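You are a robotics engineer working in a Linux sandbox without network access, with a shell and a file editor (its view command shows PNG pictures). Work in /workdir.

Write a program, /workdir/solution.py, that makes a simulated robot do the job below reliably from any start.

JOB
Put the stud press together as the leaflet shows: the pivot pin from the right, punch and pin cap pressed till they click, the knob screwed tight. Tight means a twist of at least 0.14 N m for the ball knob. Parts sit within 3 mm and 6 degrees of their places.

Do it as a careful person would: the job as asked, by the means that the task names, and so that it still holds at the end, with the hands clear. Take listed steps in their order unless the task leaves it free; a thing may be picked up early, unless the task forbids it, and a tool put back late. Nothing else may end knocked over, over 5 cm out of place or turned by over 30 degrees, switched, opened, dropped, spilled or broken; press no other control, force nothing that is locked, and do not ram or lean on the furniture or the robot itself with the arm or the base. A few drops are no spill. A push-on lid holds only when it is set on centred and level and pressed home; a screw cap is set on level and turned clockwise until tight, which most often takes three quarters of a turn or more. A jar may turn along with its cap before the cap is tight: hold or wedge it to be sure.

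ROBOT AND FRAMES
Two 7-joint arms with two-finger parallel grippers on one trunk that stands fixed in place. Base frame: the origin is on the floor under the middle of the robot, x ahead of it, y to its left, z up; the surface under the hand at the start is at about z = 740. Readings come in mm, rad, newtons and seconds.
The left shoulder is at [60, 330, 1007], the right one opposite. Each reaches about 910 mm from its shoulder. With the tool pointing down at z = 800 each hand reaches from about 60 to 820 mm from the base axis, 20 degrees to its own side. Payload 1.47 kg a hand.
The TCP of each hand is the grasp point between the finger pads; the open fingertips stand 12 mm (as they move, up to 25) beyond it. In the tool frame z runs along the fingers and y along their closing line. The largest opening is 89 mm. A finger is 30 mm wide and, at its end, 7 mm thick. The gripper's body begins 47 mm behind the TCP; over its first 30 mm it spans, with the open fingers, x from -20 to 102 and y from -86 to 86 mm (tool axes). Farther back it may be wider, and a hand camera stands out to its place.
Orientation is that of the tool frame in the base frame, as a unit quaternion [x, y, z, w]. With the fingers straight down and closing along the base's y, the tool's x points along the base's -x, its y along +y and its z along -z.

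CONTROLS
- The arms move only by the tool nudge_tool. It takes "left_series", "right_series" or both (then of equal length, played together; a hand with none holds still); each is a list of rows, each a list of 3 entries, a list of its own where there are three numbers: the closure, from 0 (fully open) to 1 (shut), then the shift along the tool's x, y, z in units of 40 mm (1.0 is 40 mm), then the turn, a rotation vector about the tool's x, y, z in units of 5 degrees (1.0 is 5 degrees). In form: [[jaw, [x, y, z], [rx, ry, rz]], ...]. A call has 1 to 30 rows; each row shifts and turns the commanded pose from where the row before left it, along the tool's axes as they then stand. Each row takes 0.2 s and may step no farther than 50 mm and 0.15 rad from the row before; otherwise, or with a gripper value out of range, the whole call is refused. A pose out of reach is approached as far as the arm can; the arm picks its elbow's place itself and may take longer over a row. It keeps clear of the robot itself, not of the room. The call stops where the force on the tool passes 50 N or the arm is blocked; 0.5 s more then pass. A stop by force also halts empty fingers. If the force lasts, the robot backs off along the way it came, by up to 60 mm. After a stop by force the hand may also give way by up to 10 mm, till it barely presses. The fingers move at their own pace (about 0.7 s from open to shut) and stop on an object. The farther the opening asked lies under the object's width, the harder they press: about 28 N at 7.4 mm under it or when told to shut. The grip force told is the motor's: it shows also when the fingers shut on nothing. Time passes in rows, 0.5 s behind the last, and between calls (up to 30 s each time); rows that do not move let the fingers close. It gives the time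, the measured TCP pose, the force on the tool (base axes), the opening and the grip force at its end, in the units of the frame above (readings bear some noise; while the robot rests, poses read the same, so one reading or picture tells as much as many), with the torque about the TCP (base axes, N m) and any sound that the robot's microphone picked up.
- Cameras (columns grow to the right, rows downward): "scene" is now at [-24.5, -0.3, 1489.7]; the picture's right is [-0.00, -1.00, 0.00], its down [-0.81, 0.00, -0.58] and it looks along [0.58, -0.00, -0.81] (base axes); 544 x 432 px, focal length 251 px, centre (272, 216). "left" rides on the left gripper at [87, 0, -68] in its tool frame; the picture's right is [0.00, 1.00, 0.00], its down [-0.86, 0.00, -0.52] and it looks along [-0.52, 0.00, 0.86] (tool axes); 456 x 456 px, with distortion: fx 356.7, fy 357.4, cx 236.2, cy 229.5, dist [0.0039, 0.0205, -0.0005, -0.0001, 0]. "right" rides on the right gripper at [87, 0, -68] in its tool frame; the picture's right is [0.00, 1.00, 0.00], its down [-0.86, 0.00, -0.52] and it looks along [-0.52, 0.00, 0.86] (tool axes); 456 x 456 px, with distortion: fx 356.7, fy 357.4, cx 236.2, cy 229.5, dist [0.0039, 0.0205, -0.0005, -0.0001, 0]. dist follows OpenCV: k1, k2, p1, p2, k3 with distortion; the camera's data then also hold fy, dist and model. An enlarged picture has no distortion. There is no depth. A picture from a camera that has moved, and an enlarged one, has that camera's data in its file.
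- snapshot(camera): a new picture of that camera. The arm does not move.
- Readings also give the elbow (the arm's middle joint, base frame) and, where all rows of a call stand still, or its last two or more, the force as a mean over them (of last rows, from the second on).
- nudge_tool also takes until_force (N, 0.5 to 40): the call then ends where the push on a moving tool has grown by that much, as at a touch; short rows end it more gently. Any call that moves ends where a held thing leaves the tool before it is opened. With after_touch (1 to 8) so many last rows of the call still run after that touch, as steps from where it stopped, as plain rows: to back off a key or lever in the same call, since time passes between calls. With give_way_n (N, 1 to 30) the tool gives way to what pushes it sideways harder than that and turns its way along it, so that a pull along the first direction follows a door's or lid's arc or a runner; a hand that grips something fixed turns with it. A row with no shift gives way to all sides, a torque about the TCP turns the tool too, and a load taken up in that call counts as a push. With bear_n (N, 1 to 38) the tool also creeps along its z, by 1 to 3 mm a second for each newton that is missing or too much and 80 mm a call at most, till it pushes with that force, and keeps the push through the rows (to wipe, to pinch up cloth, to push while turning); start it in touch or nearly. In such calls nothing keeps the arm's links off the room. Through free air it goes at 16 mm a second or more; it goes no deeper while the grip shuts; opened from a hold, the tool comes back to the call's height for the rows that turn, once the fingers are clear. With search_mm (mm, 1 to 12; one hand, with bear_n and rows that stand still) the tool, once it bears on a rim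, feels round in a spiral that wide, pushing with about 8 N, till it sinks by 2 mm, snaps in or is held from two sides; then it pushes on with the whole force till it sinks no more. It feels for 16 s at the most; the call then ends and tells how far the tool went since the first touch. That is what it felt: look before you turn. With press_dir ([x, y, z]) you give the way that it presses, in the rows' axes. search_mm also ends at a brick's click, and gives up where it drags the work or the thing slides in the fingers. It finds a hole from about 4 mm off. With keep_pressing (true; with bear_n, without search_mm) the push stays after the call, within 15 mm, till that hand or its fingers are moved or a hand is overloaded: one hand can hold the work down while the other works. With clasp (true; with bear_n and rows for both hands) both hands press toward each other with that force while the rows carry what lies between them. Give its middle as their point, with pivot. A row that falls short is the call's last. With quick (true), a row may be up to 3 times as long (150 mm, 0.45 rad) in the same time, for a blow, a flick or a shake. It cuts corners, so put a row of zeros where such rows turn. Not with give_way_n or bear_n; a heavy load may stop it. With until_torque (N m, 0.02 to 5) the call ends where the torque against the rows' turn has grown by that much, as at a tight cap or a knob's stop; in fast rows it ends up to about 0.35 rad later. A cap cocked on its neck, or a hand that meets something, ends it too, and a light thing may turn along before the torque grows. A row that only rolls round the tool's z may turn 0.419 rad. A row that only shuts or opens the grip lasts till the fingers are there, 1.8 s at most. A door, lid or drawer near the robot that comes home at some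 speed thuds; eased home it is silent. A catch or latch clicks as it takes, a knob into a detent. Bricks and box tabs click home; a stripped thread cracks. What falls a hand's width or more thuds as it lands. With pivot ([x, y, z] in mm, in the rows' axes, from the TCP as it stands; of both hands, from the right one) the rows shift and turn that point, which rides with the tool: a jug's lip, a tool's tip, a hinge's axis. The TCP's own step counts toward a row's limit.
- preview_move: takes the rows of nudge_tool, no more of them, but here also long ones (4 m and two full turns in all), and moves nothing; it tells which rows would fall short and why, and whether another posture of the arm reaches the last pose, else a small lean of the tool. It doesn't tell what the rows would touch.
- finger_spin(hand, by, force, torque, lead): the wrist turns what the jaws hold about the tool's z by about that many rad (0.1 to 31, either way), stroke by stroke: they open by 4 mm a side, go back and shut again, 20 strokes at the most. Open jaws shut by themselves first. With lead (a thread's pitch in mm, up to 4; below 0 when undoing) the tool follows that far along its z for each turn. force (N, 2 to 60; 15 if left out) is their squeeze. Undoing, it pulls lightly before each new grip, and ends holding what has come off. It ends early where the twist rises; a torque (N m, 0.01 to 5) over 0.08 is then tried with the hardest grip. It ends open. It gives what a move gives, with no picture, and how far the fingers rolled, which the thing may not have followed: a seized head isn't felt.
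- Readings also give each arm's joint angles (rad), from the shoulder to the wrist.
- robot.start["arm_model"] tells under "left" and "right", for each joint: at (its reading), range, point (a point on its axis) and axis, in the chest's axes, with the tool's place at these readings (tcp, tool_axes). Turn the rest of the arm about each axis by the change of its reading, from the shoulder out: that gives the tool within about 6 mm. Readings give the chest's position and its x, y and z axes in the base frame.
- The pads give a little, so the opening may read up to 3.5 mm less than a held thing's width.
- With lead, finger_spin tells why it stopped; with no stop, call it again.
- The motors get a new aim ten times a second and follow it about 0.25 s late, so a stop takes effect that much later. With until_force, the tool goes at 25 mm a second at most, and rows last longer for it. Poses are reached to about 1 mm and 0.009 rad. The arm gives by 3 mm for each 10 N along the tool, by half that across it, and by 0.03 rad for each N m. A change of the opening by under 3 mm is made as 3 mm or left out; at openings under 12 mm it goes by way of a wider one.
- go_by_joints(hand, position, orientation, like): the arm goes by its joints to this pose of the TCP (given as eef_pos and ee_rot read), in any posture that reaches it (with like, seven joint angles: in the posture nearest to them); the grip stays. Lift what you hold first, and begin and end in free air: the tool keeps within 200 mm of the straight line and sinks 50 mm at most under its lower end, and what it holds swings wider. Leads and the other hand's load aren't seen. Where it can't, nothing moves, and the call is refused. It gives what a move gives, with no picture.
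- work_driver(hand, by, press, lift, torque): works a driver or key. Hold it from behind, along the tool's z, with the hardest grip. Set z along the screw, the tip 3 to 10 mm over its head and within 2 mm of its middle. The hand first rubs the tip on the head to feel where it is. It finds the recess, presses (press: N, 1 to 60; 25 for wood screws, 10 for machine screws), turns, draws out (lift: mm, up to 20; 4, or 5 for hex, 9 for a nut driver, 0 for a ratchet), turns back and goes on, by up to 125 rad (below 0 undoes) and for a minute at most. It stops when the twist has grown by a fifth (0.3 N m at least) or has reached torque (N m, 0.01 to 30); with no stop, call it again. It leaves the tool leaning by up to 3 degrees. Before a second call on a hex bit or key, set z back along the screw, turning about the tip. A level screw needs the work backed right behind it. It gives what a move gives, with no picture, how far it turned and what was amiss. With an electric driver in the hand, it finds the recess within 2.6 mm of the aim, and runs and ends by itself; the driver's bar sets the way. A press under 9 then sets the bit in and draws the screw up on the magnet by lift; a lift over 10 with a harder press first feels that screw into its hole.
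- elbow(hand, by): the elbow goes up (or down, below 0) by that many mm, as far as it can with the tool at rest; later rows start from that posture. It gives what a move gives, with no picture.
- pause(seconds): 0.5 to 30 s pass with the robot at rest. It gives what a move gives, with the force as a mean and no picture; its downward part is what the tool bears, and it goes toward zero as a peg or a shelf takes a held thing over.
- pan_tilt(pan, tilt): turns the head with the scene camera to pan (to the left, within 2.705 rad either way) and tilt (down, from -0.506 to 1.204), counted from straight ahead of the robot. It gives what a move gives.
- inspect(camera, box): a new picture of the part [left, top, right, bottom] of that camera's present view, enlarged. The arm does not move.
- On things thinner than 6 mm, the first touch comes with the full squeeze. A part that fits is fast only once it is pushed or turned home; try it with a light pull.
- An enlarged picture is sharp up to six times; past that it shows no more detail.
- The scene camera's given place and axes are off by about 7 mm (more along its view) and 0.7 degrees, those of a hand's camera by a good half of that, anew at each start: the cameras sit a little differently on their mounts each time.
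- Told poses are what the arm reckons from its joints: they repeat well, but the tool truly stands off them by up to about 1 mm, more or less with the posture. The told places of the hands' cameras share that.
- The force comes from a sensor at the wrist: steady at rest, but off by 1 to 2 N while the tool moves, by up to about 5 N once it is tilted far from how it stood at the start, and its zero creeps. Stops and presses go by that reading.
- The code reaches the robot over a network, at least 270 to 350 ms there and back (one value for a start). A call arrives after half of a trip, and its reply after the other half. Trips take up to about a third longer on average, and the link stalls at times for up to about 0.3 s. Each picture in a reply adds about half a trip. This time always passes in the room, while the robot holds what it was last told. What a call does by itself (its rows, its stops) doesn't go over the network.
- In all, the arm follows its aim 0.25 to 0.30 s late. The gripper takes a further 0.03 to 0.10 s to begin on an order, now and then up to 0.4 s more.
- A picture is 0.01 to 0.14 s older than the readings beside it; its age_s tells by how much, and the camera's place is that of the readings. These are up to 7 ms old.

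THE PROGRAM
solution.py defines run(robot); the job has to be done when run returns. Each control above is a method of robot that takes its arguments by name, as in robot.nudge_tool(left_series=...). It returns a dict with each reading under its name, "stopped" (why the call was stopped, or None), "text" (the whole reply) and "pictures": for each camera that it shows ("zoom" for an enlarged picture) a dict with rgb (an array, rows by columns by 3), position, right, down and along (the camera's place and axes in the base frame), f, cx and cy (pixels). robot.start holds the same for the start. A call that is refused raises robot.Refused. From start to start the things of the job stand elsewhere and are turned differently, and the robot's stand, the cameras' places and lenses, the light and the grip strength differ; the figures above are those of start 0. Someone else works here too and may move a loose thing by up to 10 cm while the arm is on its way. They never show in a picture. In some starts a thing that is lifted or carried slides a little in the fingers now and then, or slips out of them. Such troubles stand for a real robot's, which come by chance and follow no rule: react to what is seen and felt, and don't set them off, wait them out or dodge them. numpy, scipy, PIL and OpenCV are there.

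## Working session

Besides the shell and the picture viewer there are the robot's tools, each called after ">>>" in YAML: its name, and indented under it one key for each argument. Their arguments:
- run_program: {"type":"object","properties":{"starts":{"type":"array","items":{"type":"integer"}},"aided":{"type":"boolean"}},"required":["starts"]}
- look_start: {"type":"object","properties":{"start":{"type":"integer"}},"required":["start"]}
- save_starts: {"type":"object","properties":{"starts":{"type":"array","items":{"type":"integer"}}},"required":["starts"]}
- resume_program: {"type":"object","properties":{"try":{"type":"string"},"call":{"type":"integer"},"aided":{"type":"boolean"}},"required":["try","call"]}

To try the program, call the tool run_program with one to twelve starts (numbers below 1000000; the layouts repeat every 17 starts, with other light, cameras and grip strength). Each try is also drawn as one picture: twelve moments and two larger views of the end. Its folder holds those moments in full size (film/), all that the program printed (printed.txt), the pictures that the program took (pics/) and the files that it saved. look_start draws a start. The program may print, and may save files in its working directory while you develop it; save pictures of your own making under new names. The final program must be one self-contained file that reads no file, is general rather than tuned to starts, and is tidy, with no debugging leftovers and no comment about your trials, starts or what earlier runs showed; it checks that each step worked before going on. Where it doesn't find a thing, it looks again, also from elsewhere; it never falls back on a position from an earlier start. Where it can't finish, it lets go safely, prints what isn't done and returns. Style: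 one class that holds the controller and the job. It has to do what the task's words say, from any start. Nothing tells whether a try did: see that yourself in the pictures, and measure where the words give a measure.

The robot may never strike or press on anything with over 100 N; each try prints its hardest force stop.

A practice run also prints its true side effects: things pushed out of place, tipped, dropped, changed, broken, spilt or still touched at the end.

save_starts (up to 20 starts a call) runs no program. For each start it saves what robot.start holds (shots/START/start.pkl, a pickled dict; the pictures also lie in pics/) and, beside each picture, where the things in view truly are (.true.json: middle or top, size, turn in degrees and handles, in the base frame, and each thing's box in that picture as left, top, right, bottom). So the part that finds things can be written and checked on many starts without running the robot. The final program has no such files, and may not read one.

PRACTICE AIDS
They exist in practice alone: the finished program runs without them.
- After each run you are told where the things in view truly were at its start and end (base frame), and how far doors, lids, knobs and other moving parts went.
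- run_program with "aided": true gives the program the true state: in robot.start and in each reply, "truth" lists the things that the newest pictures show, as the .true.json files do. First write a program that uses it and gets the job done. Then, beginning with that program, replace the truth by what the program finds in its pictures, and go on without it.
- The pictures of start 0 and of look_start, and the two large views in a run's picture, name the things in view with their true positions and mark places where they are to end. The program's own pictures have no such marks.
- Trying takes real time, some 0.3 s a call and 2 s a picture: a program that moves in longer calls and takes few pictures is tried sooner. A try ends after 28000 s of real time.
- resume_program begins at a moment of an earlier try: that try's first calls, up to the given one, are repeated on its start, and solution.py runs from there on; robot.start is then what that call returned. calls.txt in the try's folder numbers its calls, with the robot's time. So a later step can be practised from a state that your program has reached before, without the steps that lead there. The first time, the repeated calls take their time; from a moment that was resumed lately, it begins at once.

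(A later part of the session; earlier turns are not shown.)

```bash
cd /workdir && cat src/c_eye.py
```

```text
    # ------------------------------------------------------------ seeing

    def eye(self, view):
        """The pose of the camera that took a picture."""
        return inv(self.station[view.camera]) @ view.told @ self.mount[view.camera]

    def look(self, camera, point=None, radius=None, tiles=1):
        """An undistorted picture, enlarged round a point if one is given, put together from tiles."""
        plain = self.plain[camera]
        middle = half = plain.size / 2
        if point is not None:
            eye = self.eye(plain) if camera == 'scene' else self.tool(camera) @ CAMERA @ self.mount[camera]
            ahead = carry(inv(eye), np.array(point, float))
            half = np.clip(plain.f * radius / max(ahead[2], 1) * half / half.min(), half / 6, half)
            middle = np.clip(project(plain, ahead), half, plain.size - half)
        whole, side = None, 2 * half / (0.95 * tiles + 0.05)
        for corner in itertools.product(range(tiles), repeat=2):
            corner = middle - half + 0.95 * side * corner
            corners = np.round([corner, corner + side]).astype(int).ravel().tolist()
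            tile = self.call('inspect', camera=camera, box=corners)['pictures']['zoom']
            if whole is None:
                size = (np.array(tile['rgb'].shape[:2]) * (0.95 * tiles + 0.05)).astype(int) - 8 * (tiles - 1)
                whole = dict(tile, rgb=np.full((*size, 3), np.nan, np.float32))
            scale = whole['f'] / tile['f']
            shift = [whole[key] - 0.5 - scale * (tile[key] - 0.5) for key in ('cx', 'cy')]
            laid = cv2.warpAffine(np.float32(tile['rgb']) + 1, np.c_[np.eye(2) * scale, shift], size[::-1],
                                  flags=cv2.INTER_NEAREST if tiles == 1 else cv2.INTER_LINEAR, borderValue=(np.nan,) * 3)
            ratio = whole['rgb'] / laid
            gain = np.nanmedian(ratio, (0, 1)) if np.isfinite(ratio).any() else 1
            whole['rgb'] = np.where(np.isnan(whole['rgb']), laid * gain, whole['rgb'])
        whole['rgb'] = np.nan_to_num(whole['rgb'], nan=np.nanmedian(whole['rgb']))
        return picture(camera, whole, sum((moved(self.body(hand), self.station[hand]) for hand in self.hands), []))

    def screens(self, view, name):
        """All that may hide a thing in a picture."""
        arms = [thing for thing in view.arms if distance(view.told[None, :3, 3], [thing])[0] > 12]
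        arms = moved(arms, inv(self.station[view.camera]))
        if name in SHAPES:
            return arms + self.fixtures([name]) + solids(self.leaflet[:1])
        return arms + [solid for part, at in self.parts.items() for solid in solids(SHAPES[part], at)]

    def template(self, name, direction, count):
        """About count points, with tangents, of a thing's outline as seen from a direction."""
        key = name, *direction, count
        if key not in self.templates:
            points, tangents = outline(LOOKS[name][0], MIDDLES[name] + unit(direction) * 700, 1.5)
            if name == 'ram' and direction[0] > 1:  # the polished shaft shows a streak along its axis
                streak = np.array([(9, 0, z) for z in range(4, 84, 3)])
                points, tangents = np.vstack([points, streak]), np.vstack([tangents, 0 * streak + UP])
            flat = points - np.outer(points @ unit(direction), unit(direction))
            apart = np.sort(np.unique(np.round(flat / 2.5), axis=0, return_index=True)[1])
            chosen = apart[np.linspace(0, len(apart) - 1, count).astype(int)]
            self.templates[key] = points[chosen].astype(np.float32), tangents[chosen].astype(np.float32)
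        return self.templates[key]

    def depth_map(self, view, name):
        """How far each pixel may look for a thing: up to other things, and not at all on their edges."""
        if name not in view.maps:
            rays = np.mgrid[2:view.size[1]:4, 2:view.size[0]:4][::-1].transpose(1, 2, 0)
            rays = np.dstack([(rays - view.centre) / view.f, np.ones(rays.shape[:2])])
            eye = self.eye(view)
            things = moved(self.screens(view, name), inv(eye))
            depth = 2000 * (1 - cover(2000 * rays.reshape(-1, 3), np.zeros(3), things).reshape(rays.shape[:2]))
            depth[[0, -1]] = depth[:, [0, -1]] = -100
            depth = cv2.resize(depth.astype(np.float32) + 4, view.size, interpolation=cv2.INTER_NEAREST)
            if name in SHAPES:
                known = sum((moved(SHAPES[part], at) for part, at in self.parts.items() if part != name),
                            moved(LOOKS['frame'][0], self.frame) + BOARD + RING)
                points = carry(inv(eye), outline(known, eye[:3, 3], 1.5)[0])
                points = points[sample(view, depth, project(view, points)) > points[:, 2] - 4]
                for pixel, away in zip(project(view, points), points[:, 2]):
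                    cv2.circle(depth, np.round(pixel).astype(int), int(1.5 + 1.5 * view.f / max(away, 60)), -100, -1)
            view.maps[name] = depth
        return view.maps[name]

    def match(self, name, poses, view, blur, count=60):
        """A picture's evidence for a thing at each pose: below 0 where it should show there and doesn't."""
        _, colour, marks, _ = LOOKS[name]
        depth, poses = self.depth_map(view, name), (inv(self.eye(view)) @ poses).astype(np.float32)
        marks = carry(poses, np.array(marks, np.float32))
        middles, pixels = marks.mean(1), project(view, marks)
        seen = sample(view, depth, pixels) > marks[..., 2]
        score = -0.15 * seen.mean(1)
        white = self.white.get(view.camera, np.full(3, np.median(view.rgb)))
        hue = ((sample(view, tint_map(view, colour, white), pixels) * seen).sum(1) + 0.01) / (seen.sum(1) + 0.02)
        shown = np.flatnonzero(inside(view, project(view, middles), -60) & (middles[:, 2] > 30) & (hue > 0.1))
        poses, middles, hue = poses[shown], middles[shown], np.minimum(0.2 + 1.3 * hue[shown, None], 1)
        toward = -unit(np.einsum('nij,ni->nj', poses[:, :3, :3], middles))
        if name in ROUND:
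            poses = poses @ pose(turn=np.degrees(np.arctan2(toward[:, 1:2], toward[:, :1])) * UP).astype(np.float32)
            toward = np.c_[norm(toward[:, :2], axis=1), 0 * shown, toward[:, 2]]
        groups = np.round(toward * 6).astype(int)
        codes = (groups + 6) @ [1, 13, 169]
        for code in np.unique(codes):
            chosen = np.flatnonzero(codes == code)
            points, tangents = self.template(name, groups[chosen[0]], count)
            points, tangents = carry(poses[chosen], points), tangents @ poses[chosen, :3, :3].transpose(0, 2, 1)
            x, y = (tangents[..., i] * points[..., 2] - points[..., i] * tangents[..., 2] for i in (0, 1))
            pixels = project(view, points)
            edges = sample(view, edge_map(view, blur * view.f / np.median(middles[chosen, 2])), pixels)
            agreed = (edges[..., 0] * (x * x - y * y) + edges[..., 1] * 2 * x * y) / (x * x + y * y + 1e-3)
            seen = sample(view, depth, pixels) > points[..., 2]
            score[shown[chosen]] = ((agreed * hue[chosen] - 0.15) * seen).mean(1)
        return score

    def narrow(self, name, poses, views, stages, axes=np.eye(3), doubt=None):
        """Jitters and selects poses in stages of (blur, kept, shift, turn); the best one and its evidence."""
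        for blur, kept, shift, turn in stages:
            poses = np.repeat(poses, max(1, 1500 // len(poses)), axis=0)
            jitter = self.rng.normal(size=(2, len(poses), 3)) * self.rng.uniform(0, 1.3, (len(poses), 1))
            middles = carry(poses, MIDDLES[name][None])[:, 0]
            poses = pose(middles + (jitter[0] * shift) @ axes.T, (jitter[1] * turn) @ axes.T) @ pose(-middles) @ poses
            scores = np.array([self.match(name, poses, view, blur) for view in views]).T
            best = np.argsort((doubt(poses) if doubt else 0) - scores.sum(1))[:kept]
            poses, scores = poses[best], scores[best]
        return poses[0], scores[0]

    def fit(self, name, views, model, leeway, start=0.0, reaches=(5, 3, 2, 2)):
        """Parameters, expected within leeway of 0, that lay the shapes' edges on those of the pictures.

        model(parameters, k) is the shapes' pose in the frame of camera k.  Also tells the share of
        the visible edges that was found in each picture.
        """
        shapes, leeway = LOOKS[name][0], np.array(leeway, float)
        found = 0 * leeway + start
        screens = [moved(self.screens(view, name), inv(self.eye(view))) for view in views]
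        for reach in reaches:
            slopes, offsets, weights, owners = [], [], [], []
            for k, view in enumerate(views):
                at = model(found, k)
                step = 5 * norm(carry(at, shapes[0][1][:3, 3])) / view.f
                points, tangents = outline(shapes, inv(at)[:3, 3], step)
                ahead = carry(at, points)
                seen = inside(view, project(view, ahead), 4) & (ahead[:, 2] > 30) & (cover(ahead, np.zeros(3), screens[k], 1.5) == 0)
                if not seen.any():
                    continue
                points, pixels = points[seen], project(view, ahead[seen])
                normals = unit(project(view, carry(at, points + 0.1 * tangents[seen])) - pixels)[:, ::-1] * [1, -1]
                offset, clear = nearest_edges(view, pixels, normals, reach)
                slope = np.array([((project(view, carry(model(found + 0.01 * nudge, k), points)) - pixels)
                                   * normals).sum(1) / 0.01 for nudge in np.eye(len(found))]).T
                for values, new in zip((slopes, offsets, weights, owners),
                                       (slope, offset + slope @ found, clear, np.full(len(clear), k))):
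                    values.append(new)
            if not slopes:
                return found, np.zeros(len(views))
            slopes, offsets, weights, owners = map(np.concatenate, (slopes, offsets, weights, owners))
            for scale in (reach / 2, reach / 3, reach / 3):
                weighted = slopes.T * weights / (1 + ((offsets - slopes @ found) / scale) ** 2) * 0.3
                found = np.linalg.solve(weighted @ slopes + np.diag(leeway ** -2), weighted @ offsets)
        good = (abs(offsets - slopes @ found) < 1.2) & (weights > 0.15)
        return found, np.bincount(owners, good, len(views)) / np.maximum(np.bincount(owners, None, len(views)), 20)

    def ground(self, points):
        """The height of what lies under some points."""
        height = np.full(len(points), TABLE)
        for _, at, half in solids(BOARD + CASTING[:2]):
            over = (abs(points[:, :2] - at[:2, 3]) < half[:2]).all(1)
            height[over] = np.maximum(height[over], at[2, 3] + half[2])
        return height

    def resting(self, name, spots, yaws, heights=None):
        """The poses in which a thing may rest with its middle over some spots."""
        shapes, _, marks, tilts = LOOKS[name]
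        out = []
        for tilt in tilts:
            for yaw in yaws[:1] if name in ROUND and tilt % 180 == 0 else yaws:
                at = pose(turn=(0, 0, yaw)) @ pose(turn=(tilt, 0, 0)) @ pose(-np.mean(marks, 0))
                points = skin(solids(shapes, at), 6)
                foot = points[points[:, 2] < points[:, 2].min() + 1].mean(0)
                floor = self.ground(spots + foot[:2]) - points[:, 2].min() if heights is None else heights
                out.append(np.float32(pose(np.c_[spots, floor + 0 * spots[:, 0]]) @ at))
        return np.concatenate(out)

    def search(self, name, views, poses, blur=4.0, rivals=12):
        """The best of many poses, bettered, and each picture's evidence for it."""
        scores = np.concatenate([sum(self.match(name, some, view, blur, 36) for view in views)
                                 for some in np.array_split(poses, len(poses) // 100000 + 1)])
        poses, found = poses[np.argsort(-scores)[:20000]], []
        length = np.ptp(skin(solids(LOOKS[name][0]), 30), axis=0).max()
        spin = 50 * blur / length
        stages = [(blur * size, kept, np.array([1, 1, 0.4]) * blur * size, np.array([1.2, 1.2, 2]) * spin * size)
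                  for size, kept in ((0.75, 60), (0.5, 25), (0.35, 10), (0.25, 1))]
        while len(poses) and len(found) < rivals:
            middles = carry(poses, MIDDLES[name][None])[:, 0]
            axes = poses[:, :3, 2:3] if name in ROUND else poses[:, :3, :3]
            alike = (norm(middles - middles[0], axis=1) < 15 + length / 4) & ((axes * axes[0]).sum(1).min(1) > 0.8)
            found.append(self.narrow(name, poses[alike][:60], views, stages))
            poses = poses[~alike]
        return max(found, key=lambda pair: pair[1].sum())

    def refine(self, name, at, views, shift, turn, axes=np.eye(3), rough=None):
        """A pose bettered by the pictures' edges, within so many mm and degrees along the given axes."""
        eyes, middle = [inv(self.eye(view)) for view in views], carry(at, MIDDLES[name])
        start = np.eye(4) if rough is None else pose(-middle) @ rough @ inv(at) @ pose(middle)
        start = np.r_[start[:3, 3] @ axes, Rotation.from_matrix(start[:3, :3]).as_rotvec(degrees=True) @ axes]

        def changed(by):
            return pose(middle + axes @ by[:3], axes @ by[3:6]) @ pose(-middle) @ at

        def model(by, k):  # each view has a depth of its own, so that a part's apparent size doesn't place it
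            return pose(unit(carry(eyes[k], middle)) * by[6 + k]) @ eyes[k] @ changed(by)

        depths = np.full(len(views), 5.0 if name in ROUND else 0.01)
        found, shares = self.fit(name, views, model, np.r_[shift, turn, depths], np.r_[start, 0 * depths])
        return changed(found), shares

    def anchored(self, view):
        """The view, with its camera's place put right by the edges of the press in it."""
        at, shares = self.refine('frame', self.frame, [view], [0.7] * 3, [0.12] * 3)
        if shares[0] > 0.5:
            station = self.station[view.camera]
            view.told = station @ self.frame @ inv(at) @ inv(station) @ view.told
        return view

    def follow_frame(self):
        """Notes how far the press has been pushed, and with it all that belongs on it."""
        view, shift, turn = self.look('scene', (10, 0, 100), 170), np.array([3, 3, 0.01]), np.array([0.01, 0.01, 1.5])
        rough, _ = self.narrow('frame', self.frame[None], [view], [(3, 20, shift, turn), (1, 1, shift / 3, turn / 3)])
        at, shares = self.refine('frame', self.frame, [view], shift, turn, rough=rough)
        self.note('frame', [view], self.frame, rough, at, _, shares)
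        if shares[0] > 0.6:
            change, self.frame = at @ inv(self.frame), at
            self.goals = {name: change @ goal for name, goal in self.goals.items()}
            self.parts.update({name: change @ self.parts[name] for name in self.done})

    def measure(self, name, cameras, shift=(3, 3, 3), turn=(3, 3, 3), focus=None):
        """Betters a part's pose from close pictures and tells their evidence for it.

        The part may be off by about shift and turn: along the tool's axes if a hand holds it.
        """
        at, holder = self.place(name), self.holder(name)
        point, radius = focus or (MIDDLES[name], {'lever': 105, 'ram': 70}.get(name, 42))
        views = [self.look(camera, carry(at, np.array(point)), radius) for camera in cameras]
        if distance(carry(at, np.array([point])), solids(FRAME, self.frame))[0] < 60:
            views = [self.anchored(view) for view in views]
        axes = self.tool(holder)[:3, :3] if holder else np.eye(3)
        stages = [(blur, kept, np.multiply(shift, size), np.multiply(turn, size))
                  for blur, kept, size in ((2.5, 40, 1), (1.2, 15, 0.4), (0.6, 1, 0.15))]

        def doubt(poses):
            off = (carry(poses, MIDDLES[name][None])[:, 0] - carry(at, MIDDLES[name])) @ axes / shift
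            tipped = np.degrees(np.cross(at[:3, 2], poses[:, :3, 2])) @ axes / turn
            return 0.02 * (off ** 2 + tipped ** 2).sum(1)

        rough, evidence = self.narrow(name, at[None], views, stages, axes, doubt)
        rough = realigned(at, rough) if name in ROUND else rough
        fine, shares = self.refine(name, at, views, shift, turn, axes, rough)
        self.note(name, views, at, rough, fine, evidence, shares)
        if evidence.max() > 0.1:
            self.put(name, realigned(at, fine) if name in ROUND else fine)
        return evidence

    def watch(self, hand, points, across=None, keep_off=(), name=None):
        """Takes a hand to where its camera sees some points, if possible square to another line of sight."""
        points, things = np.array(points, float), self.room(hand) + list(keep_off)
        screens = self.room(hand, [name])
        tools, costs = [], []
        for azimuth, height, away in itertools.product(np.radians(range(0, 360, 30)), (0.15, 0.6, 1.5, 6), (190, 260)):
            toward = -unit([np.cos(azimuth), np.sin(azimuth), height])
            eye = pointing(points.mean(0) - toward * away, toward, UP)
            cost = 8 * (cover(points, eye[:3, 3], screens) > 0).mean() + away / 150
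            cost += 0 if across is None else 4 * (toward @ unit(across)) ** 2
            tools += [eye @ pose(turn=(0, 0, roll)) @ inv(CAMERA) for roll in range(0, 360, 90)]
            costs += [cost] * 4
        costs += np.maximum(35 - self.hand_gap(np.array(tools), self.width(hand), things, 15), 0) * 0.3
        plan = self.best(hand, np.array(tools)[:, None], things, [self.width(hand)], costs, 60)
        if plan.path is None:
            raise RuntimeError(f'the {hand} camera finds no place to look from')
        self.travel(hand, plan.path[0], plan.posture)

    def calibrate(self, view, doubt):
        """Measures the press in one more picture and adjusts that camera's mount and station to all of them."""
        camera = view.camera
        at, _ = self.narrow('press', np.eye(4)[None], [view], [
            (doubt * size, kept, doubt * size, doubt * size / 8) for size, kept in ((1, 60), (0.5, 20), (0.25, 5), (0.1, 1))])
        before = self.station[camera]
        self.station[camera] = before @ at
        at, shares = self.refine('press', np.eye(4), [view], [5] * 3, [2] * 3)
        ahead, self.station[camera] = inv(self.eye(view)) @ at, before
        if shares[0] < 0.5:
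            return False
        view.maps.clear()
        self.sightings[camera].append((view, ahead))
        views, aheads = zip(*self.sightings[camera])
        level = pose(before[:3, 3], UP * np.degrees(np.arctan2(before[1, 0], before[0, 0])))
        leeway = np.array([100] * 3 + [0.1, 0.1, 10] + [4, 4, 6] + [0.5] * 3 + [0.3] * 3 * len(views))
        corners = np.array([[0, -60, 30], [0, 60, 30], [-40, 0, 180], [80, 0, 200], [60, 0, 0]], float)

        def model(by, k):
            return (inv(pose(by[12:].reshape(-1, 3)[k]) @ views[k].told @ pose(by[6:9], by[9:12]))
                    @ level @ pose(by[:3], by[3:6]))

        def misfit(by):
            return np.concatenate([by / leeway] + [(carry(model(by, k), corners) - carry(seen, corners)).ravel() / 2
                                                   for k, seen in enumerate(aheads)])

        by = least_squares(misfit, 0 * leeway).x
        for _ in range(2):
            self.station[camera], self.mount[camera] = level @ pose(by[:3], by[3:6]), pose(by[6:9], by[9:12])
            by, shares = self.fit('press', views, model, leeway, start=by, reaches=(4, 2))
        self.station[camera], self.mount[camera] = level @ pose(by[:3], by[3:6]), pose(by[6:9], by[9:12])
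        wood = np.mgrid[-125:135:8, -235:235:8, 1:2].reshape(3, -1).T
        pixels = project(view, carry(inv(self.eye(view)), wood))
        shown = inside(view, pixels) & (cover(wood, self.eye(view)[:3, 3], self.screens(view, 'knob')) == 0)
        if shown.sum() > 300:
            self.white.setdefault(camera, np.median(sample(view, view.rgb, pixels[shown]), 0) / WOOD)
        return True

    def find_press(self):
        """Finds the press with the head's camera, turning the head if need be, and then the leaflet."""
        spots = np.mgrid[250:800:12, -400:400:12].reshape(2, -1).T
        poses = self.resting('press', spots, np.arange(-32, 33, 4), heights=119)
        for turn in (None, (0.0, 0.95), (0.4, 0.85), (-0.4, 0.85)):
            if turn:
                self.call('pan_tilt', pan=turn[0], tilt=turn[1])
            self.station['scene'] = self.station['left']
            wide = self.plain['scene'] = self.look('scene')
            at, evidence = self.search('press', [wide], poses, 10, 3)
            self.station['scene'] = self.station['scene'] @ at
            if evidence[0] > 0.15 and self.calibrate(self.look('scene', (0, 0, 0), 330), 5):
                break
        else:
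            raise RuntimeError("the press can't be found")
        self.station = dict.fromkeys(self.station, self.station['scene'])
        spots = np.mgrid[200:520:14, -400:480:14].reshape(2, -1).T
        at, evidence = self.search('leaflet', [wide], self.resting('leaflet', spots, np.arange(-40, 41, 4)), 10, 3)
        stand = pose((*at[:2, 3], TABLE), UP * np.degrees(np.arctan2(at[1, 0], at[0, 0])))
        self.leaflet = moved(LEAFLET, stand) if evidence[0] > 0.2 else [box((200, 500), (-200, 500), (TABLE, 270))]

    def outlooks(self, hand):
        """Tool poses from which a hand's camera sees its side of the board; the first two see all of it."""
        side = SIDE[hand]
        return [pointing((-30, side * 150, 340), (-0.25, 0, -1), (-1, 0, 0)),
                pointing((10, side * 150, 340), (0.25, 0, -1), (1, 0, 0)),
                pointing((-10, side * 70, 290), (0, -side * 0.2, -1), (0, side, 0)),
                pointing((0, side * 150, 225), (0.1, -side, -0.15), UP)]

    def set_up(self):
        """Finds the press, measures it with each camera and takes the first survey pictures."""
        for hand in self.hands:
            self.open_to(hand, 89)
            self.park(hand)
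        self.find_press()
        self.parts = dict(SOCKETS)
        self.views = [self.look('scene', (30, 0, 0), 330, 2)]
        for hand in self.hands:
            for k, outlook in enumerate(self.outlooks(hand)):
                self.travel(hand, outlook)
                view = self.look(hand, tiles=2) if k < 2 else self.look(hand, (10, 0, 130), 130)
                self.calibrate(view, 4 if self.sightings[hand] else 12)
                self.views += [view] * (k < 2)
            if len(self.sightings[hand]) < 3:
                raise RuntimeError(f"the {hand} camera can't make out the press")
            self.park(hand)
        self.ready = True

    def take_survey(self, shift=0):
        """Fresh pictures of the whole board from the head and from each free hand."""
        free = [hand for hand in self.hands if hand not in self.held]
        for hand in free:
            self.park(hand)
        self.views.append(self.look('scene', (30 + shift, 0, 0), 330, 2))
        for hand in free:
            for outlook in self.outlooks(hand)[:2]:
                self.travel(hand, pose((shift, 0, abs(shift) / 2)) @ outlook)
                self.views.append(self.look(hand, tiles=2))
            self.park(hand)

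    def locate(self, name):
        """Finds a loose part in the survey's pictures; while it is in doubt, looks closer or from elsewhere."""
        spots = np.mgrid[-270:330:6, -300:330:6].reshape(2, -1).T
        spots = spots[distance(np.c_[spots, self.ground(spots) + 12], self.fixtures() + solids(NEIGHBOURS)) > 6]
        homes = np.float32([SOCKETS.get(name, self.goals[name]), self.goals[name]])
        poses = np.r_[self.resting(name, spots, np.arange(0, 360, 10)), homes]
        free = [hand for hand in self.hands if hand not in self.held]
        shifts, examined = [-120, 120] + [0] * (not self.views), []
        while True:
            at, evidence = self.search(name, self.views, poses) if self.views else (np.eye(4), np.zeros(1))
            self.note(name, self.views, at, at, at, evidence, evidence)
            middle = carry(at, MIDDLES[name])
            for view in self.views:
                view.maps.clear()
            if evidence.sum() > 0.7 and (evidence > 0.1).sum() > 1:
                break
            again = sum(norm(middle - spot) < 25 for spot in examined)
            if evidence.sum() > 0.2 and again < 2 and len(examined) < 6 and free:
                hand = free[0] if middle[1] > 0 else free[-1]
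                points = carry(at, np.array(LOOKS[name][2], float))
                self.watch(hand, points + UP * 3, middle - self.eye(self.views[-1])[:3, 3])
                self.views.append(self.look(hand, middle, 110))
                self.park(hand)
                examined.append(middle)
            elif shifts:
                self.take_survey(shifts.pop())
            else:
                raise RuntimeError(f"the {name} can't be found")
        if name != 'spring':
            at = self.refine(name, at, self.views, [2] * 3, [3] * 3)[0]
        self.parts[name] = self.settled(name, at)

    def settled(self, name, at):
        """The resting pose that lies close to a measured one, if there is one."""
        middle, (x, y, _) = carry(at, MIDDLES[name]), at[:3, 2]
        yaw = np.arctan2(x, -y) if name in ROUND else np.arctan2(at[1, 0], at[0, 0])
        for rest in self.resting(name, middle[None, :2], [np.degrees(yaw)]):
            if (angle(rest[:3, 2], at[:3, 2]) < {'knob': 25, 'lever': 3}.get(name, 12 if abs(rest[2, 2]) > 0.99 else 5)
                    and norm(carry(rest, MIDDLES[name]) - middle) < 4.5 and abs(rest[2, 0] - at[2, 0]) < 0.03 + (name in ROUND)):
                return rest
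        return at

    def survey(self):
        """Locates all parts whose place isn't known."""
        for name in ('lever', 'knob', 'cap', 'die', 'punch', 'ram', 'spring', 'pin'):
            if name not in self.parts and not self.holder(name):
                self.locate(name)
        self.views = []
```

```bash
cd /workdir && cat src/d_job.py
```

```text
    # ------------------------------------------------------------ taking parts

    def best(self, hand, paths, things, widths, extra=0.0, tries=24):
        """Of some paths the one with the most room and the best posture, as a plan."""
        paths = np.array(paths)
        gaps = np.min([self.hand_gap(paths.reshape(-1, 4, 4), width, things) for width in widths], axis=0)
        gaps = gaps.reshape(len(paths), -1)
        costs = np.maximum(10 - gaps, 0).mean(1) * 0.25 + np.where(gaps.min(1) > 0.4, extra, np.inf)
        order = [i for i in np.argsort(costs)[:tries] if np.isfinite(costs[i])]
        plans = [Plan(costs[i] + cost, paths[i], posture)
                 for i, (cost, posture) in zip(order, self.postures(hand, paths[order], things) if order else [])]
        return min([Plan(np.inf, None, None)] + plans, key=lambda plan: plan.cost)

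    def spins(self, name):
        return [pose(turn=(0, 0, turn)) for turn in range(0, 360, 15 if name in ROUND else 360)]

    def plan_pick(self, hand, name, grip, width, at=None, things=None, alone=False):
        at = self.place(name) if at is None else at
        paths = [[at @ spin @ inv(grip) @ pose((0, 0, -back)) for back in (55, 25, 0)] for spin in self.spins(name)]
        return self.best(hand, paths, things or self.room(hand, [name], alone and not self.held), (width + SPARE, width))

    def plan_fit(self, hand, name, grip, width, alone=False):
        """A way to the part's place on which the hand's camera can see it."""
        paths, blind, backs = [], [], (HOVER[name], min(HOVER[name], 0))
        for spin in self.spins(name):
            hover, home = (self.goals[name] @ pose((0, 0, -back)) @ spin @ inv(grip) for back in backs)
            paths.append([hover @ pose((0, 0, -45)), hover, home])
            blind.append(cover(self.goals[name][None, :3, 3] - 5 * self.goals[name][:3, 2], (home @ CAMERA)[:3, 3], solids(FRAME, self.frame))[0])
        things = self.room(hand, [name] + ['ram'] * (name == 'punch'), alone)
        return self.best(hand, paths, things, (width + 8, width), 2.0 * np.sign(blind))

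    def lose(self, name, trouble):
        self.parts.pop(name, None)
        raise RuntimeError(trouble)

    def pick(self, hand, name, grip, width):
        """Takes a part from where it lies, or from the other hand."""
        giver, plan = self.holder(name), self.plan_pick(hand, name, grip, width)
        if plan.path is None:
            raise RuntimeError(f'the {hand} hand finds no room at the {name}')
        self.open_to(hand, width + SPARE)
        self.travel(hand, plan.path[0], plan.posture)
        before = self.place(name)
        if giver:
            self.measure(name, self.hands, (3, 1, 3), (2, 5, 2))
        elif name not in self.done and self.measure(name, [hand], (3, 3, 0.6), (0.5, 0.5, 4)).max() < 0.1:
            self.lose(name, f'the {name} is no longer where it was')
        target = self.place(name) @ inv(before) @ plan.path[-1]
        self.slide(hand, target @ pose((0, 0, -35)))
        if not self.slide(hand, target, until_force=7):
            self.lose(name, f'the {hand} hand met something on its way to the {name}')
        self.open_to(hand, 0)
        if not -4 < self.width(hand) - width < 3:
            self.lose(name, f'the {hand} hand missed the {name}')
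        if giver:
            self.let_go(giver)
        self.held[hand] = name, grip
        self.parts.pop(name)

    def let_go(self, hand, back=50):
        name, grip = self.held.pop(hand)
        self.parts[name] = self.tool(hand) @ grip
        self.open_to(hand, self.width(hand) + SPARE)
        self.slide(hand, self.tool(hand) @ pose((0, 0, -back)), 12)

    def pass_over(self, giver, grips):
        """Holds a part out and takes it with the other hand in one of these grips; tells if there was a way."""
        taker, (name, grip) = self.other(giver), self.held[giver]
        offers = [[pose((-30, 0, 290), (-SIDE[giver] * pitch, 0, 0)) @ pose(turn=(0, 180, 0)) @ pose(turn=(0, 0, roll))]
                  for pitch in (90, 50, 10) for roll in range(0, 360, 45)]
        found = self.postures(giver, offers, self.room(giver, alone=True))
        droop = [2 * (name == 'ram') * norm((offer[0] @ grip)[:2, 2]) for offer in offers]
        choices = []
        for i in np.argsort([cost + sag for (cost, _), sag in zip(found, droop)]):
            cost, posture = found[i]
            if np.isfinite(cost) and sum(np.isfinite(choice[0]) for choice in choices) < 6:
                things = self.room(taker, alone=True) + self.body(giver, posture, ARM_MARGIN)
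                choices += [(cost + droop[i] + 0.3 * k
                             + self.plan_pick(taker, name, *new, offers[i][0] @ grip, things).cost, i, k)
                            for k, new in enumerate(grips)]
        cost, i, k = min(choices + [(np.inf, 0, 0)])
        if np.isfinite(cost):
            self.park(taker)
            self.travel(giver, offers[i][0], found[i][1])
            self.pick(taker, name, *grips[k])
        return np.isfinite(cost)

    def lay_down(self, hand):
        """Sets what a hand holds down on a free spot of the board, or into its socket."""
        (name, grip), things = self.held[hand], self.room(hand)
        rests = self.resting(name, np.mgrid[-100:120:25, -150:220:25].reshape(2, -1).T, np.arange(0, 360, 30))
        points = carry(rests, skin(solids(SHAPES[name]), 12))
        room = distance(points + UP * 14, solids(BOARD[:1]) + [t for t in self.fixtures() if t[2][1] < 200], 40).min(1)
        stable = (abs(rests[:, 2, 2]) > 0.99) | (rests[:, 2, 2] < 0)
        rests = rests[(room > 20) & stable & (abs(points[..., :2]).max(1) < (132, 240)).all(1)]
        tools = np.array([rest @ spin @ inv(grip) for rest in rests for spin in self.spins(name)]).reshape(-1, 4, 4)
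        tools = list(self.rng.permutation(tools[tools[:, 2, 2] < -0.6])[:300])
        tools += [SOCKETS[name] @ spin @ inv(grip) for spin in self.spins(name) if name in SOCKETS]
        costs = np.array([norm(tool[:2, 3] + (60, 0)) / 100 + 3 * norm((tool @ grip)[:2, 2]) for tool in tools])
        paths = [[pose(UP * 55) @ tool, pose(UP * 5) @ tool] for tool in tools]
        plan = self.best(hand, paths, things, [self.width(hand) + SPARE], costs)
        if plan.path is None:
            raise RuntimeError(f'no room to lay the {name} down')
        self.travel(hand, plan.path[0], plan.posture)
        self.push_in(hand, pose(UP * -5) @ plan.path[1], -UP, 3, 6)
        self.let_go(hand)

    def fitting_grips(self, name, hands):
        """The grips from which these hands can fit a part, as (cost, hand, grip)."""
        ways = [(self.plan_fit(hand, name, *grip, True).cost + 0.8 * k, hand, grip)
                for hand in hands for k, grip in enumerate(HEAD_GRIPS[name])]
        return [way for way in ways if np.isfinite(way[0])]

    def easiest(self, name, ways):
        """Of some (cost, hand, grip) the hand and grip that take a part best; None if there's no room for any."""
        costs = [np.inf if hand in self.held else cost + self.plan_pick(hand, name, *grip, alone=True).cost
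                 for cost, hand, grip in ways]
        return ways[np.argmin(costs)][1:] if np.isfinite(min(costs + [np.inf])) else None

    def fetch(self, name, hands):
        """Gets a part into one of these hands so that it can be fitted; tells the hand."""
        fitting, stems = self.fitting_grips(name, hands), STEM_GRIPS.get(name, [])
        finals = {hand: [grip for _, fitter, grip in fitting if fitter == hand] for hand in self.hands}
        for turn in range(8):
            hand = self.holder(name)
            if not hand:
                fits = {hand: min([cost for cost, fitter, _ in fitting if fitter == hand] + [8]) for hand in self.hands}
                way = self.easiest(name, fitting) or not self.held and (
                    self.easiest(name, [(fits[self.other(hand)], hand, grip) for hand in self.hands for grip in stems])
                    or self.easiest(name, [(fits[hand], hand, grip) for hand in self.hands for grip in HEAD_GRIPS[name]]))
                if not way:
                    self.lose(name, f'no hand can take the {name}')
                hand, grip = way
                if not self.held:
                    self.park(self.other(hand))
                self.pick(hand, name, *grip)
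                self.slide(hand, pose(UP * 55) @ self.tool(hand))
            grip = self.held[hand][1]
            if any(angle(grip[:3, 2], final[:3, 2]) < 25 and norm(grip[:3, 3] - final[:3, 3]) < 12 for final, _ in finals[hand]):
                return hand
            if name == 'knob' or not (self.pass_over(hand, finals[self.other(hand)])
                                      or turn % 4 < 3 and self.pass_over(hand, stems + HEAD_GRIPS[name])):
                self.lay_down(hand)
        raise RuntimeError(f"the {name} can't be gripped the right way")

    # ------------------------------------------------------------ fitting parts

    def tool_for(self, name, back):
        """The tool's pose that holds a part so many mm before its place."""
        hand, goal = self.holder(name), self.goals[name] @ pose((0, 0, -back))
        return (realigned(self.place(name), goal) if name in ROUND else goal) @ inv(self.held[hand][1])

    def sits(self, name, short=0):
        """Whether a part is in its place, or in line and no more than so many mm short of it."""
        off = inv(self.goals[name]) @ self.place(name)
        off[2, 3] -= np.clip(off[2, 3], -short, 0)
        return norm(off[:3, 3]) < (3.5 if name == 'spring' else 2.7) and angle(off[:3, 2], UP) < 6

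    def present(self, name, backs=(20, 0), focus=None):
        """Holds a part in line before its place, as the cameras see it from each distance back."""
        hand = self.holder(name)
        helper = self.other(hand)
        if helper not in self.held:
            self.park(helper)
        plan = self.plan_fit(hand, name, self.held[hand][1], self.width(hand))
        if plan.path is None:
            raise RuntimeError(f'no room to fit the {name}')
        self.travel(hand, plan.path[0], plan.posture)
        self.slide(hand, plan.path[1] @ pose((0, 0, -backs[0])))
        if helper not in self.held:
            swept = [solid for tool in plan.path for solid in solids(sum(gripper(self.width(hand) + SPARE), []), tool)]
            points = carry(np.array([self.place(name), self.goals[name]]), np.array(WATCHED[name], float)).reshape(-1, 3)
            self.watch(helper, points, points[0] - (self.tool(hand) @ CAMERA)[:3, 3], swept, name)
        if name == 'knob':
            self.measure('lever', self.plain, (0.5, 1.5, 0.7), (0.5, 0.5, 1), ((130, 0, -10), 62))
            self.goals[name] = pose(carry(self.parts['lever'], np.array([LEVER_ARM, 0, -10])), DOWN)
        for back, size in zip(backs, (1, 0.4)):
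            if size < 1:
                self.slide(hand, self.tool_for(name, HOVER[name]) @ pose((0, 0, -back)), 8)
            self.measure(name, self.plain, np.multiply((3, 1, 3), size), np.multiply((1.5, 4, 1.5), size), focus)
        self.slide(hand, self.tool_for(name, HOVER[name]) @ pose((0, 0, -backs[-1])), 8)

    def push_in(self, hand, home, axis, force, slack, pitch=0.45, mate=None):
        """Takes the tool along an axis to a pose; where it meets a rim, it tries again a little to each side.

        A mate is (hand, near, far, farther): that hand holds what the rims from near to far before home belong to,
        and does the searching there; from far to farther the two hands take turns.
        """
        across = np.linalg.svd([axis])[2][1:]
        rim, middle, aside, tries = np.inf, np.zeros(3), np.zeros(3), 0
        while tries < 25:
            self.slide(hand, pose(aside + axis * 2.5) @ home, 1.5, until_force=force)
            short = (home[:3, 3] - self.tool(hand)[:3, 3]) @ axis
            if short < slack:
                return True
            if short < rim - 1.5:
                rim, middle, tries, rest = short, aside, 0, mate and self.tool(mate[0])
            tries += 1
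            shift = pitch * np.sqrt(tries) * np.array([np.cos(2.4 * tries), np.sin(2.4 * tries)]) @ across
            shared = bool(mate) and mate[1] < rim < mate[3 - tries % 2]
            aside = middle + shift * (not shared)
            self.slide(hand, pose(aside - axis * (rim + 2)) @ home)
            if mate and mate[1] < rim < mate[3]:
                self.slide(mate[0], pose(shift * shared) @ rest)
        return False

    def seat(self, name, force=4, slack=1.5, **options):
        """Pushes a part that is in line into its place."""
        if not self.push_in(self.holder(name), self.tool_for(name, 0), self.goals[name][:3, 2], force, slack, **options):
            raise RuntimeError(f"the {name} doesn't go in")

    def check(self, name, short=0):
        """Makes sure that the cameras see a part in its place; if they don't, one looks from close by."""
        for again in False, True:
            self.parts[name] = self.goals[name]
            if again:
                self.clear()
                self.follow_frame()
                hand = 'left' if name == 'cap' or 'right' in self.held else 'right'
                self.watch(hand, carry(self.goals[name], np.array(WATCHED[name], float)), name=name)
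            seen = self.measure(name, self.plain, (1.5,) * 3, (2,) * 3).max() > 0.1
            if seen and self.sits(name, short):
                return
        if name in self.done:
            self.done.remove(name)
        if not seen:
            del self.parts[name]
        raise RuntimeError(f"the {name} isn't in its place")

    def together(self, *rows):
        """Moves both hands at once through rows of {hand: shift}."""
        self.aim.clear()
        self.call('nudge_tool', **{
            hand + '_series': [[self.jaw[hand], (row[hand] @ self.tool(hand)[:3, :3] / 40).tolist(), [0, 0, 0]] for row in rows]
            for hand in self.hands})

    def touch(self, hand, name):
        """Sets the shut fingertips on a part's head."""
        plan = self.plan_pick(hand, name, grasp(0, 0, fingertip(0) - SHAPES[name][0][2][0, 0]), 0)
        if plan.path is None:
            raise RuntimeError(f'the {hand} hand finds no room at the {name}')
        self.open_to(hand, 0)
        self.travel(hand, plan.path[0], plan.posture)
        self.slide(hand, plan.path[-1] @ pose((0, 0, -8)))
        self.slide(hand, plan.path[-1] @ pose((0, 0, 3)), 1.5, until_force=2.5)

    # ------------------------------------------------------------ the leaflet's steps

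    def drop_in(self, name):
        """Sets the die, the spring or the ram into its place from above."""
        hand = self.fetch(name, self.hands)
        self.present(name)
        self.seat(name, pitch=0.6)
        self.let_go(hand)
        self.check(name)

    def fit_punch(self, name):
        """One hand holds the punch under the lifted ram, the other sets the ram down on it, and both push."""
        if self.holder(name):  # a push in vain leaves it too deep between the pads
            self.pass_over(self.holder(name), STEM_GRIPS[name])
        hand = self.fetch(name, self.hands)
        helper = self.other(hand)
        self.present(name, (30,))
        self.pick(helper, 'ram', *HEAD_GRIPS['ram'][0])
        outside, raised, clicks = self.tool(hand), pose(UP * 19) @ self.tool(helper), self.clicks
        try:
            self.slide(helper, raised, 8)
            if not (self.slide(hand, self.tool_for(name, HOVER[name]), 6, until_force=6)
                    and self.push_in(helper, self.tool_for('ram', -HOVER[name]), -UP, 4, 3.5)):
                raise RuntimeError("the punch doesn't enter the ram")
            # Pushed slowly the punch would slide in the pads, so the push is a brisk one with a run-up.
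            self.together({hand: UP * -2, helper: UP * 7})
            self.together({hand: UP * 24, helper: UP * -30}, {hand: UP * -22, helper: UP * 18})
            if self.clicks == clicks:
                raise RuntimeError("the punch doesn't click")
            self.let_go(hand, 30)
        except RuntimeError:
            self.slide(helper, raised, 8)
            self.slide(hand, outside)
            raise
        finally:
            if helper in self.held:
                self.slide(helper, self.tool_for('ram', -1), 4, until_force=4)
                self.let_go(helper)
            self.parts['ram'] = self.goals['ram']
        self.check(name)

    def fit_lever(self, name):
        """The left hand slides the lever lengthwise into the fork and holds it while the right one sets the pin."""
        if not self.easiest('pin', self.fitting_grips('pin', ['right'])):
            if 'left' in self.held:
                self.lay_down('left')
            self.lay_down(self.fetch('pin', ['right']))
        hand, focus = self.fetch(name, ['left']), ((20, 0, 0), 60)
        self.present(name, focus=focus)
        for shift in (-33, 0, 30), (-33, 0, 3):
            self.slide(hand, pose(shift) @ self.tool_for(name, 0), 10)
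        self.measure(name, self.plain, (1, 0.5, 1), (0.5, 1, 0.5), focus)
        if not self.push_in(hand, pose((-2.5, 0, 3)) @ self.tool_for(name, 0), self.frame[:3, 0], 2.5, 2.5, 0.4):
            raise RuntimeError("the lever doesn't go into the fork")
        for _ in range(3):
            self.measure(name, self.plain, (0.5, 0.3, 1), (0.5, 1, 0.3), focus)
            self.slide(hand, self.tool_for(name, 0), 1)
            self.fetch('pin', ['right'])
            self.present('pin')
            if self.push_in('right', self.tool_for('pin', 0), self.frame[:3, 1], 2.5, 1.5, 0.35, (hand, 12, 26, 34)):
                break
            self.slide('right', self.tool_for('pin', HOVER['pin'] + 20), 5)
        else:
            raise RuntimeError("the pin doesn't go in")
        self.let_go('right')
        self.let_go(hand)
        self.check('pin', 5)
        self.check(name)

    def fit_cap(self, name):
        """The left hand sets the cap on the pin's tip; then the fingertips of both hands squeeze the two."""
        placed = not self.holder(name) and self.sits(name, 4)
        if not placed:
            self.fetch(name, ['left'])
            self.present(name)
        self.touch('right', 'pin')
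        if not placed:
            self.seat(name, 3, 3)
            self.let_go('left')
        self.touch('left', name)
        clicks, ways = self.clicks, {'left': -self.frame[:3, 1], 'right': self.frame[:3, 1]}
        rest = {hand: self.force(hand) for hand in ways}
        for push in range(6, 37, 5):
            self.together({hand: way * 0.45 * (push - (rest[hand] - self.force(hand)) @ way) for hand, way in ways.items()})
            if self.clicks > clicks:
                break
        self.together(*[{hand: way * -15 for hand, way in ways.items()}] * 4)
        if self.clicks == clicks:
            raise RuntimeError("the cap doesn't click")
        self.check(name)
        self.check('pin')

    def fit_knob(self, name):
        """Spins the knob down its stud, tries its twist, and leaves the lever in the middle of its play."""
        if not self.holder(name) and self.sits(name, 10):
            hand, grip = self.easiest(name, self.fitting_grips(name, self.hands)) or self.lose(name, 'no room at the knob')
            self.pick(hand, name, *grip)
        else:
            hand = self.fetch(name, self.hands)
            self.present(name)
            self.seat(name, 3, 10)
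        self.park(self.other(hand))
        self.held.pop(hand)
        self.parts[name] = self.goals[name]
        self.goals[name] = pose(-self.frame[:3, 1] * carry(inv(self.frame), self.goals[name][:3, 3])[1]) @ self.goals[name]
        ball = self.goals[name] @ inv(grasp(0, 0, 14, -22))
        for _ in range(10):
            stop = self.call('finger_spin', hand=hand, by=8, force=20, torque=TWIST, lead=1.25)['stopped']
            self.aim[hand], self.jaw[hand] = None, 1 - self.width(hand) / 89
            self.slide(hand, realigned(self.tool(hand), ball), 2)
            if stop and self.twist(hand) > TWIST - 0.03:
                break
        else:
            raise RuntimeError("the knob doesn't get tight")
        self.slide(hand, self.tool(hand) @ pose((0, 0, -50)))
        self.check(name)

    def twist(self, hand):
        """The torque that the knob stands when the fingers try to turn it on."""
        start = self.tool(hand)
        self.open_to(hand, 0)
        rest = np.array(self.stay(hand, 3)[hand + '_ft_torque'])
        for _ in range(12):
            self.nudge(hand, [[1, [0, 0, 0], [0, 0, 0.2]]] + [[1, [0, 0, 0], [0, 0, 0]]] * 2)
            torque = (self.read[hand + '_ft_torque'] - rest)[2]
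            print('twist', torque, self.width(hand))
            if torque > TWIST:
                break
        self.open_to(hand, 48)
        return torque

    # ------------------------------------------------------------ the job

    def recover(self):
        """Backs both hands away from where a step went wrong."""
        for hand in self.latest, self.other(self.latest):
            name = self.held.get(hand, [None])[0]
            if name is None:
                if self.jaw[hand] == 1:
                    self.open_to(hand, self.width(hand) + SPARE)
                self.slide(hand, self.tool(hand) @ pose((0, 0, -45)), until_force=12)
                continue
            way, off = self.goals[name][:3, 2], self.place(name)[:3, 3] - self.goals[name][:3, 3]
            if norm(off) < HOVER[name] + 10 and not self.slide(
                    hand, pose(way * -(HOVER[name] + 10 + off @ way)) @ self.tool(hand), 4, until_force=8):
                self.let_go(hand)

    def assemble(self):
        """Takes the leaflet's steps in their order, each again where it fails."""
        steps = {'die': self.drop_in, 'spring': self.drop_in, 'ram': self.drop_in, 'punch': self.fit_punch,
                 'lever': self.fit_lever, 'cap': self.fit_cap, 'knob': self.fit_knob}
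        failures, doubted = collections.Counter(), None
        while len(self.done) < len(SHAPES):
            name = next(name for name in steps if name not in self.done) if self.ready else 'press'
            try:
                if name == 'press':
                    self.set_up()
                    continue
                self.clear()
                for hand in [hand for hand in self.held if self.held[hand][0] != name]:
                    self.lay_down(hand)
                    self.park(hand)
                self.follow_frame()
                if doubted:
                    part, doubted = doubted, None
                    self.check(part, 5)
                    continue
                self.survey()
                if name in ('cap', 'knob') or self.holder(name) or not self.sits(name):
                    steps[name](name)
                self.done += [part for part in ([name, 'pin'] if name == 'lever' else [name]) if part not in self.done]
                self.checkpoint(name)
            except (RuntimeError, self.robot.Refused) as trouble:
                print(f'At the {name}: {trouble}.')
                failures[name] += 1
                doubted = 'spring' if name == 'ram' and 'spring' in self.done else None
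                self.safely(self.recover)
                if failures[name] > 5:
                    return

    def safely(self, action, *arguments):
        try:
            action(*arguments)
        except (RuntimeError, self.robot.Refused) as trouble:
            print(f'While clearing up: {trouble}.')

    def run(self):
        self.assemble()
        for hand in list(self.held):
            self.safely(self.lay_down, hand)
        self.safely(self.clear)
        missing = [name for name in SHAPES if name not in self.done]
        print(f"Not fitted: {', '.join(missing)}." if missing else 'The stud press is put together.')
```

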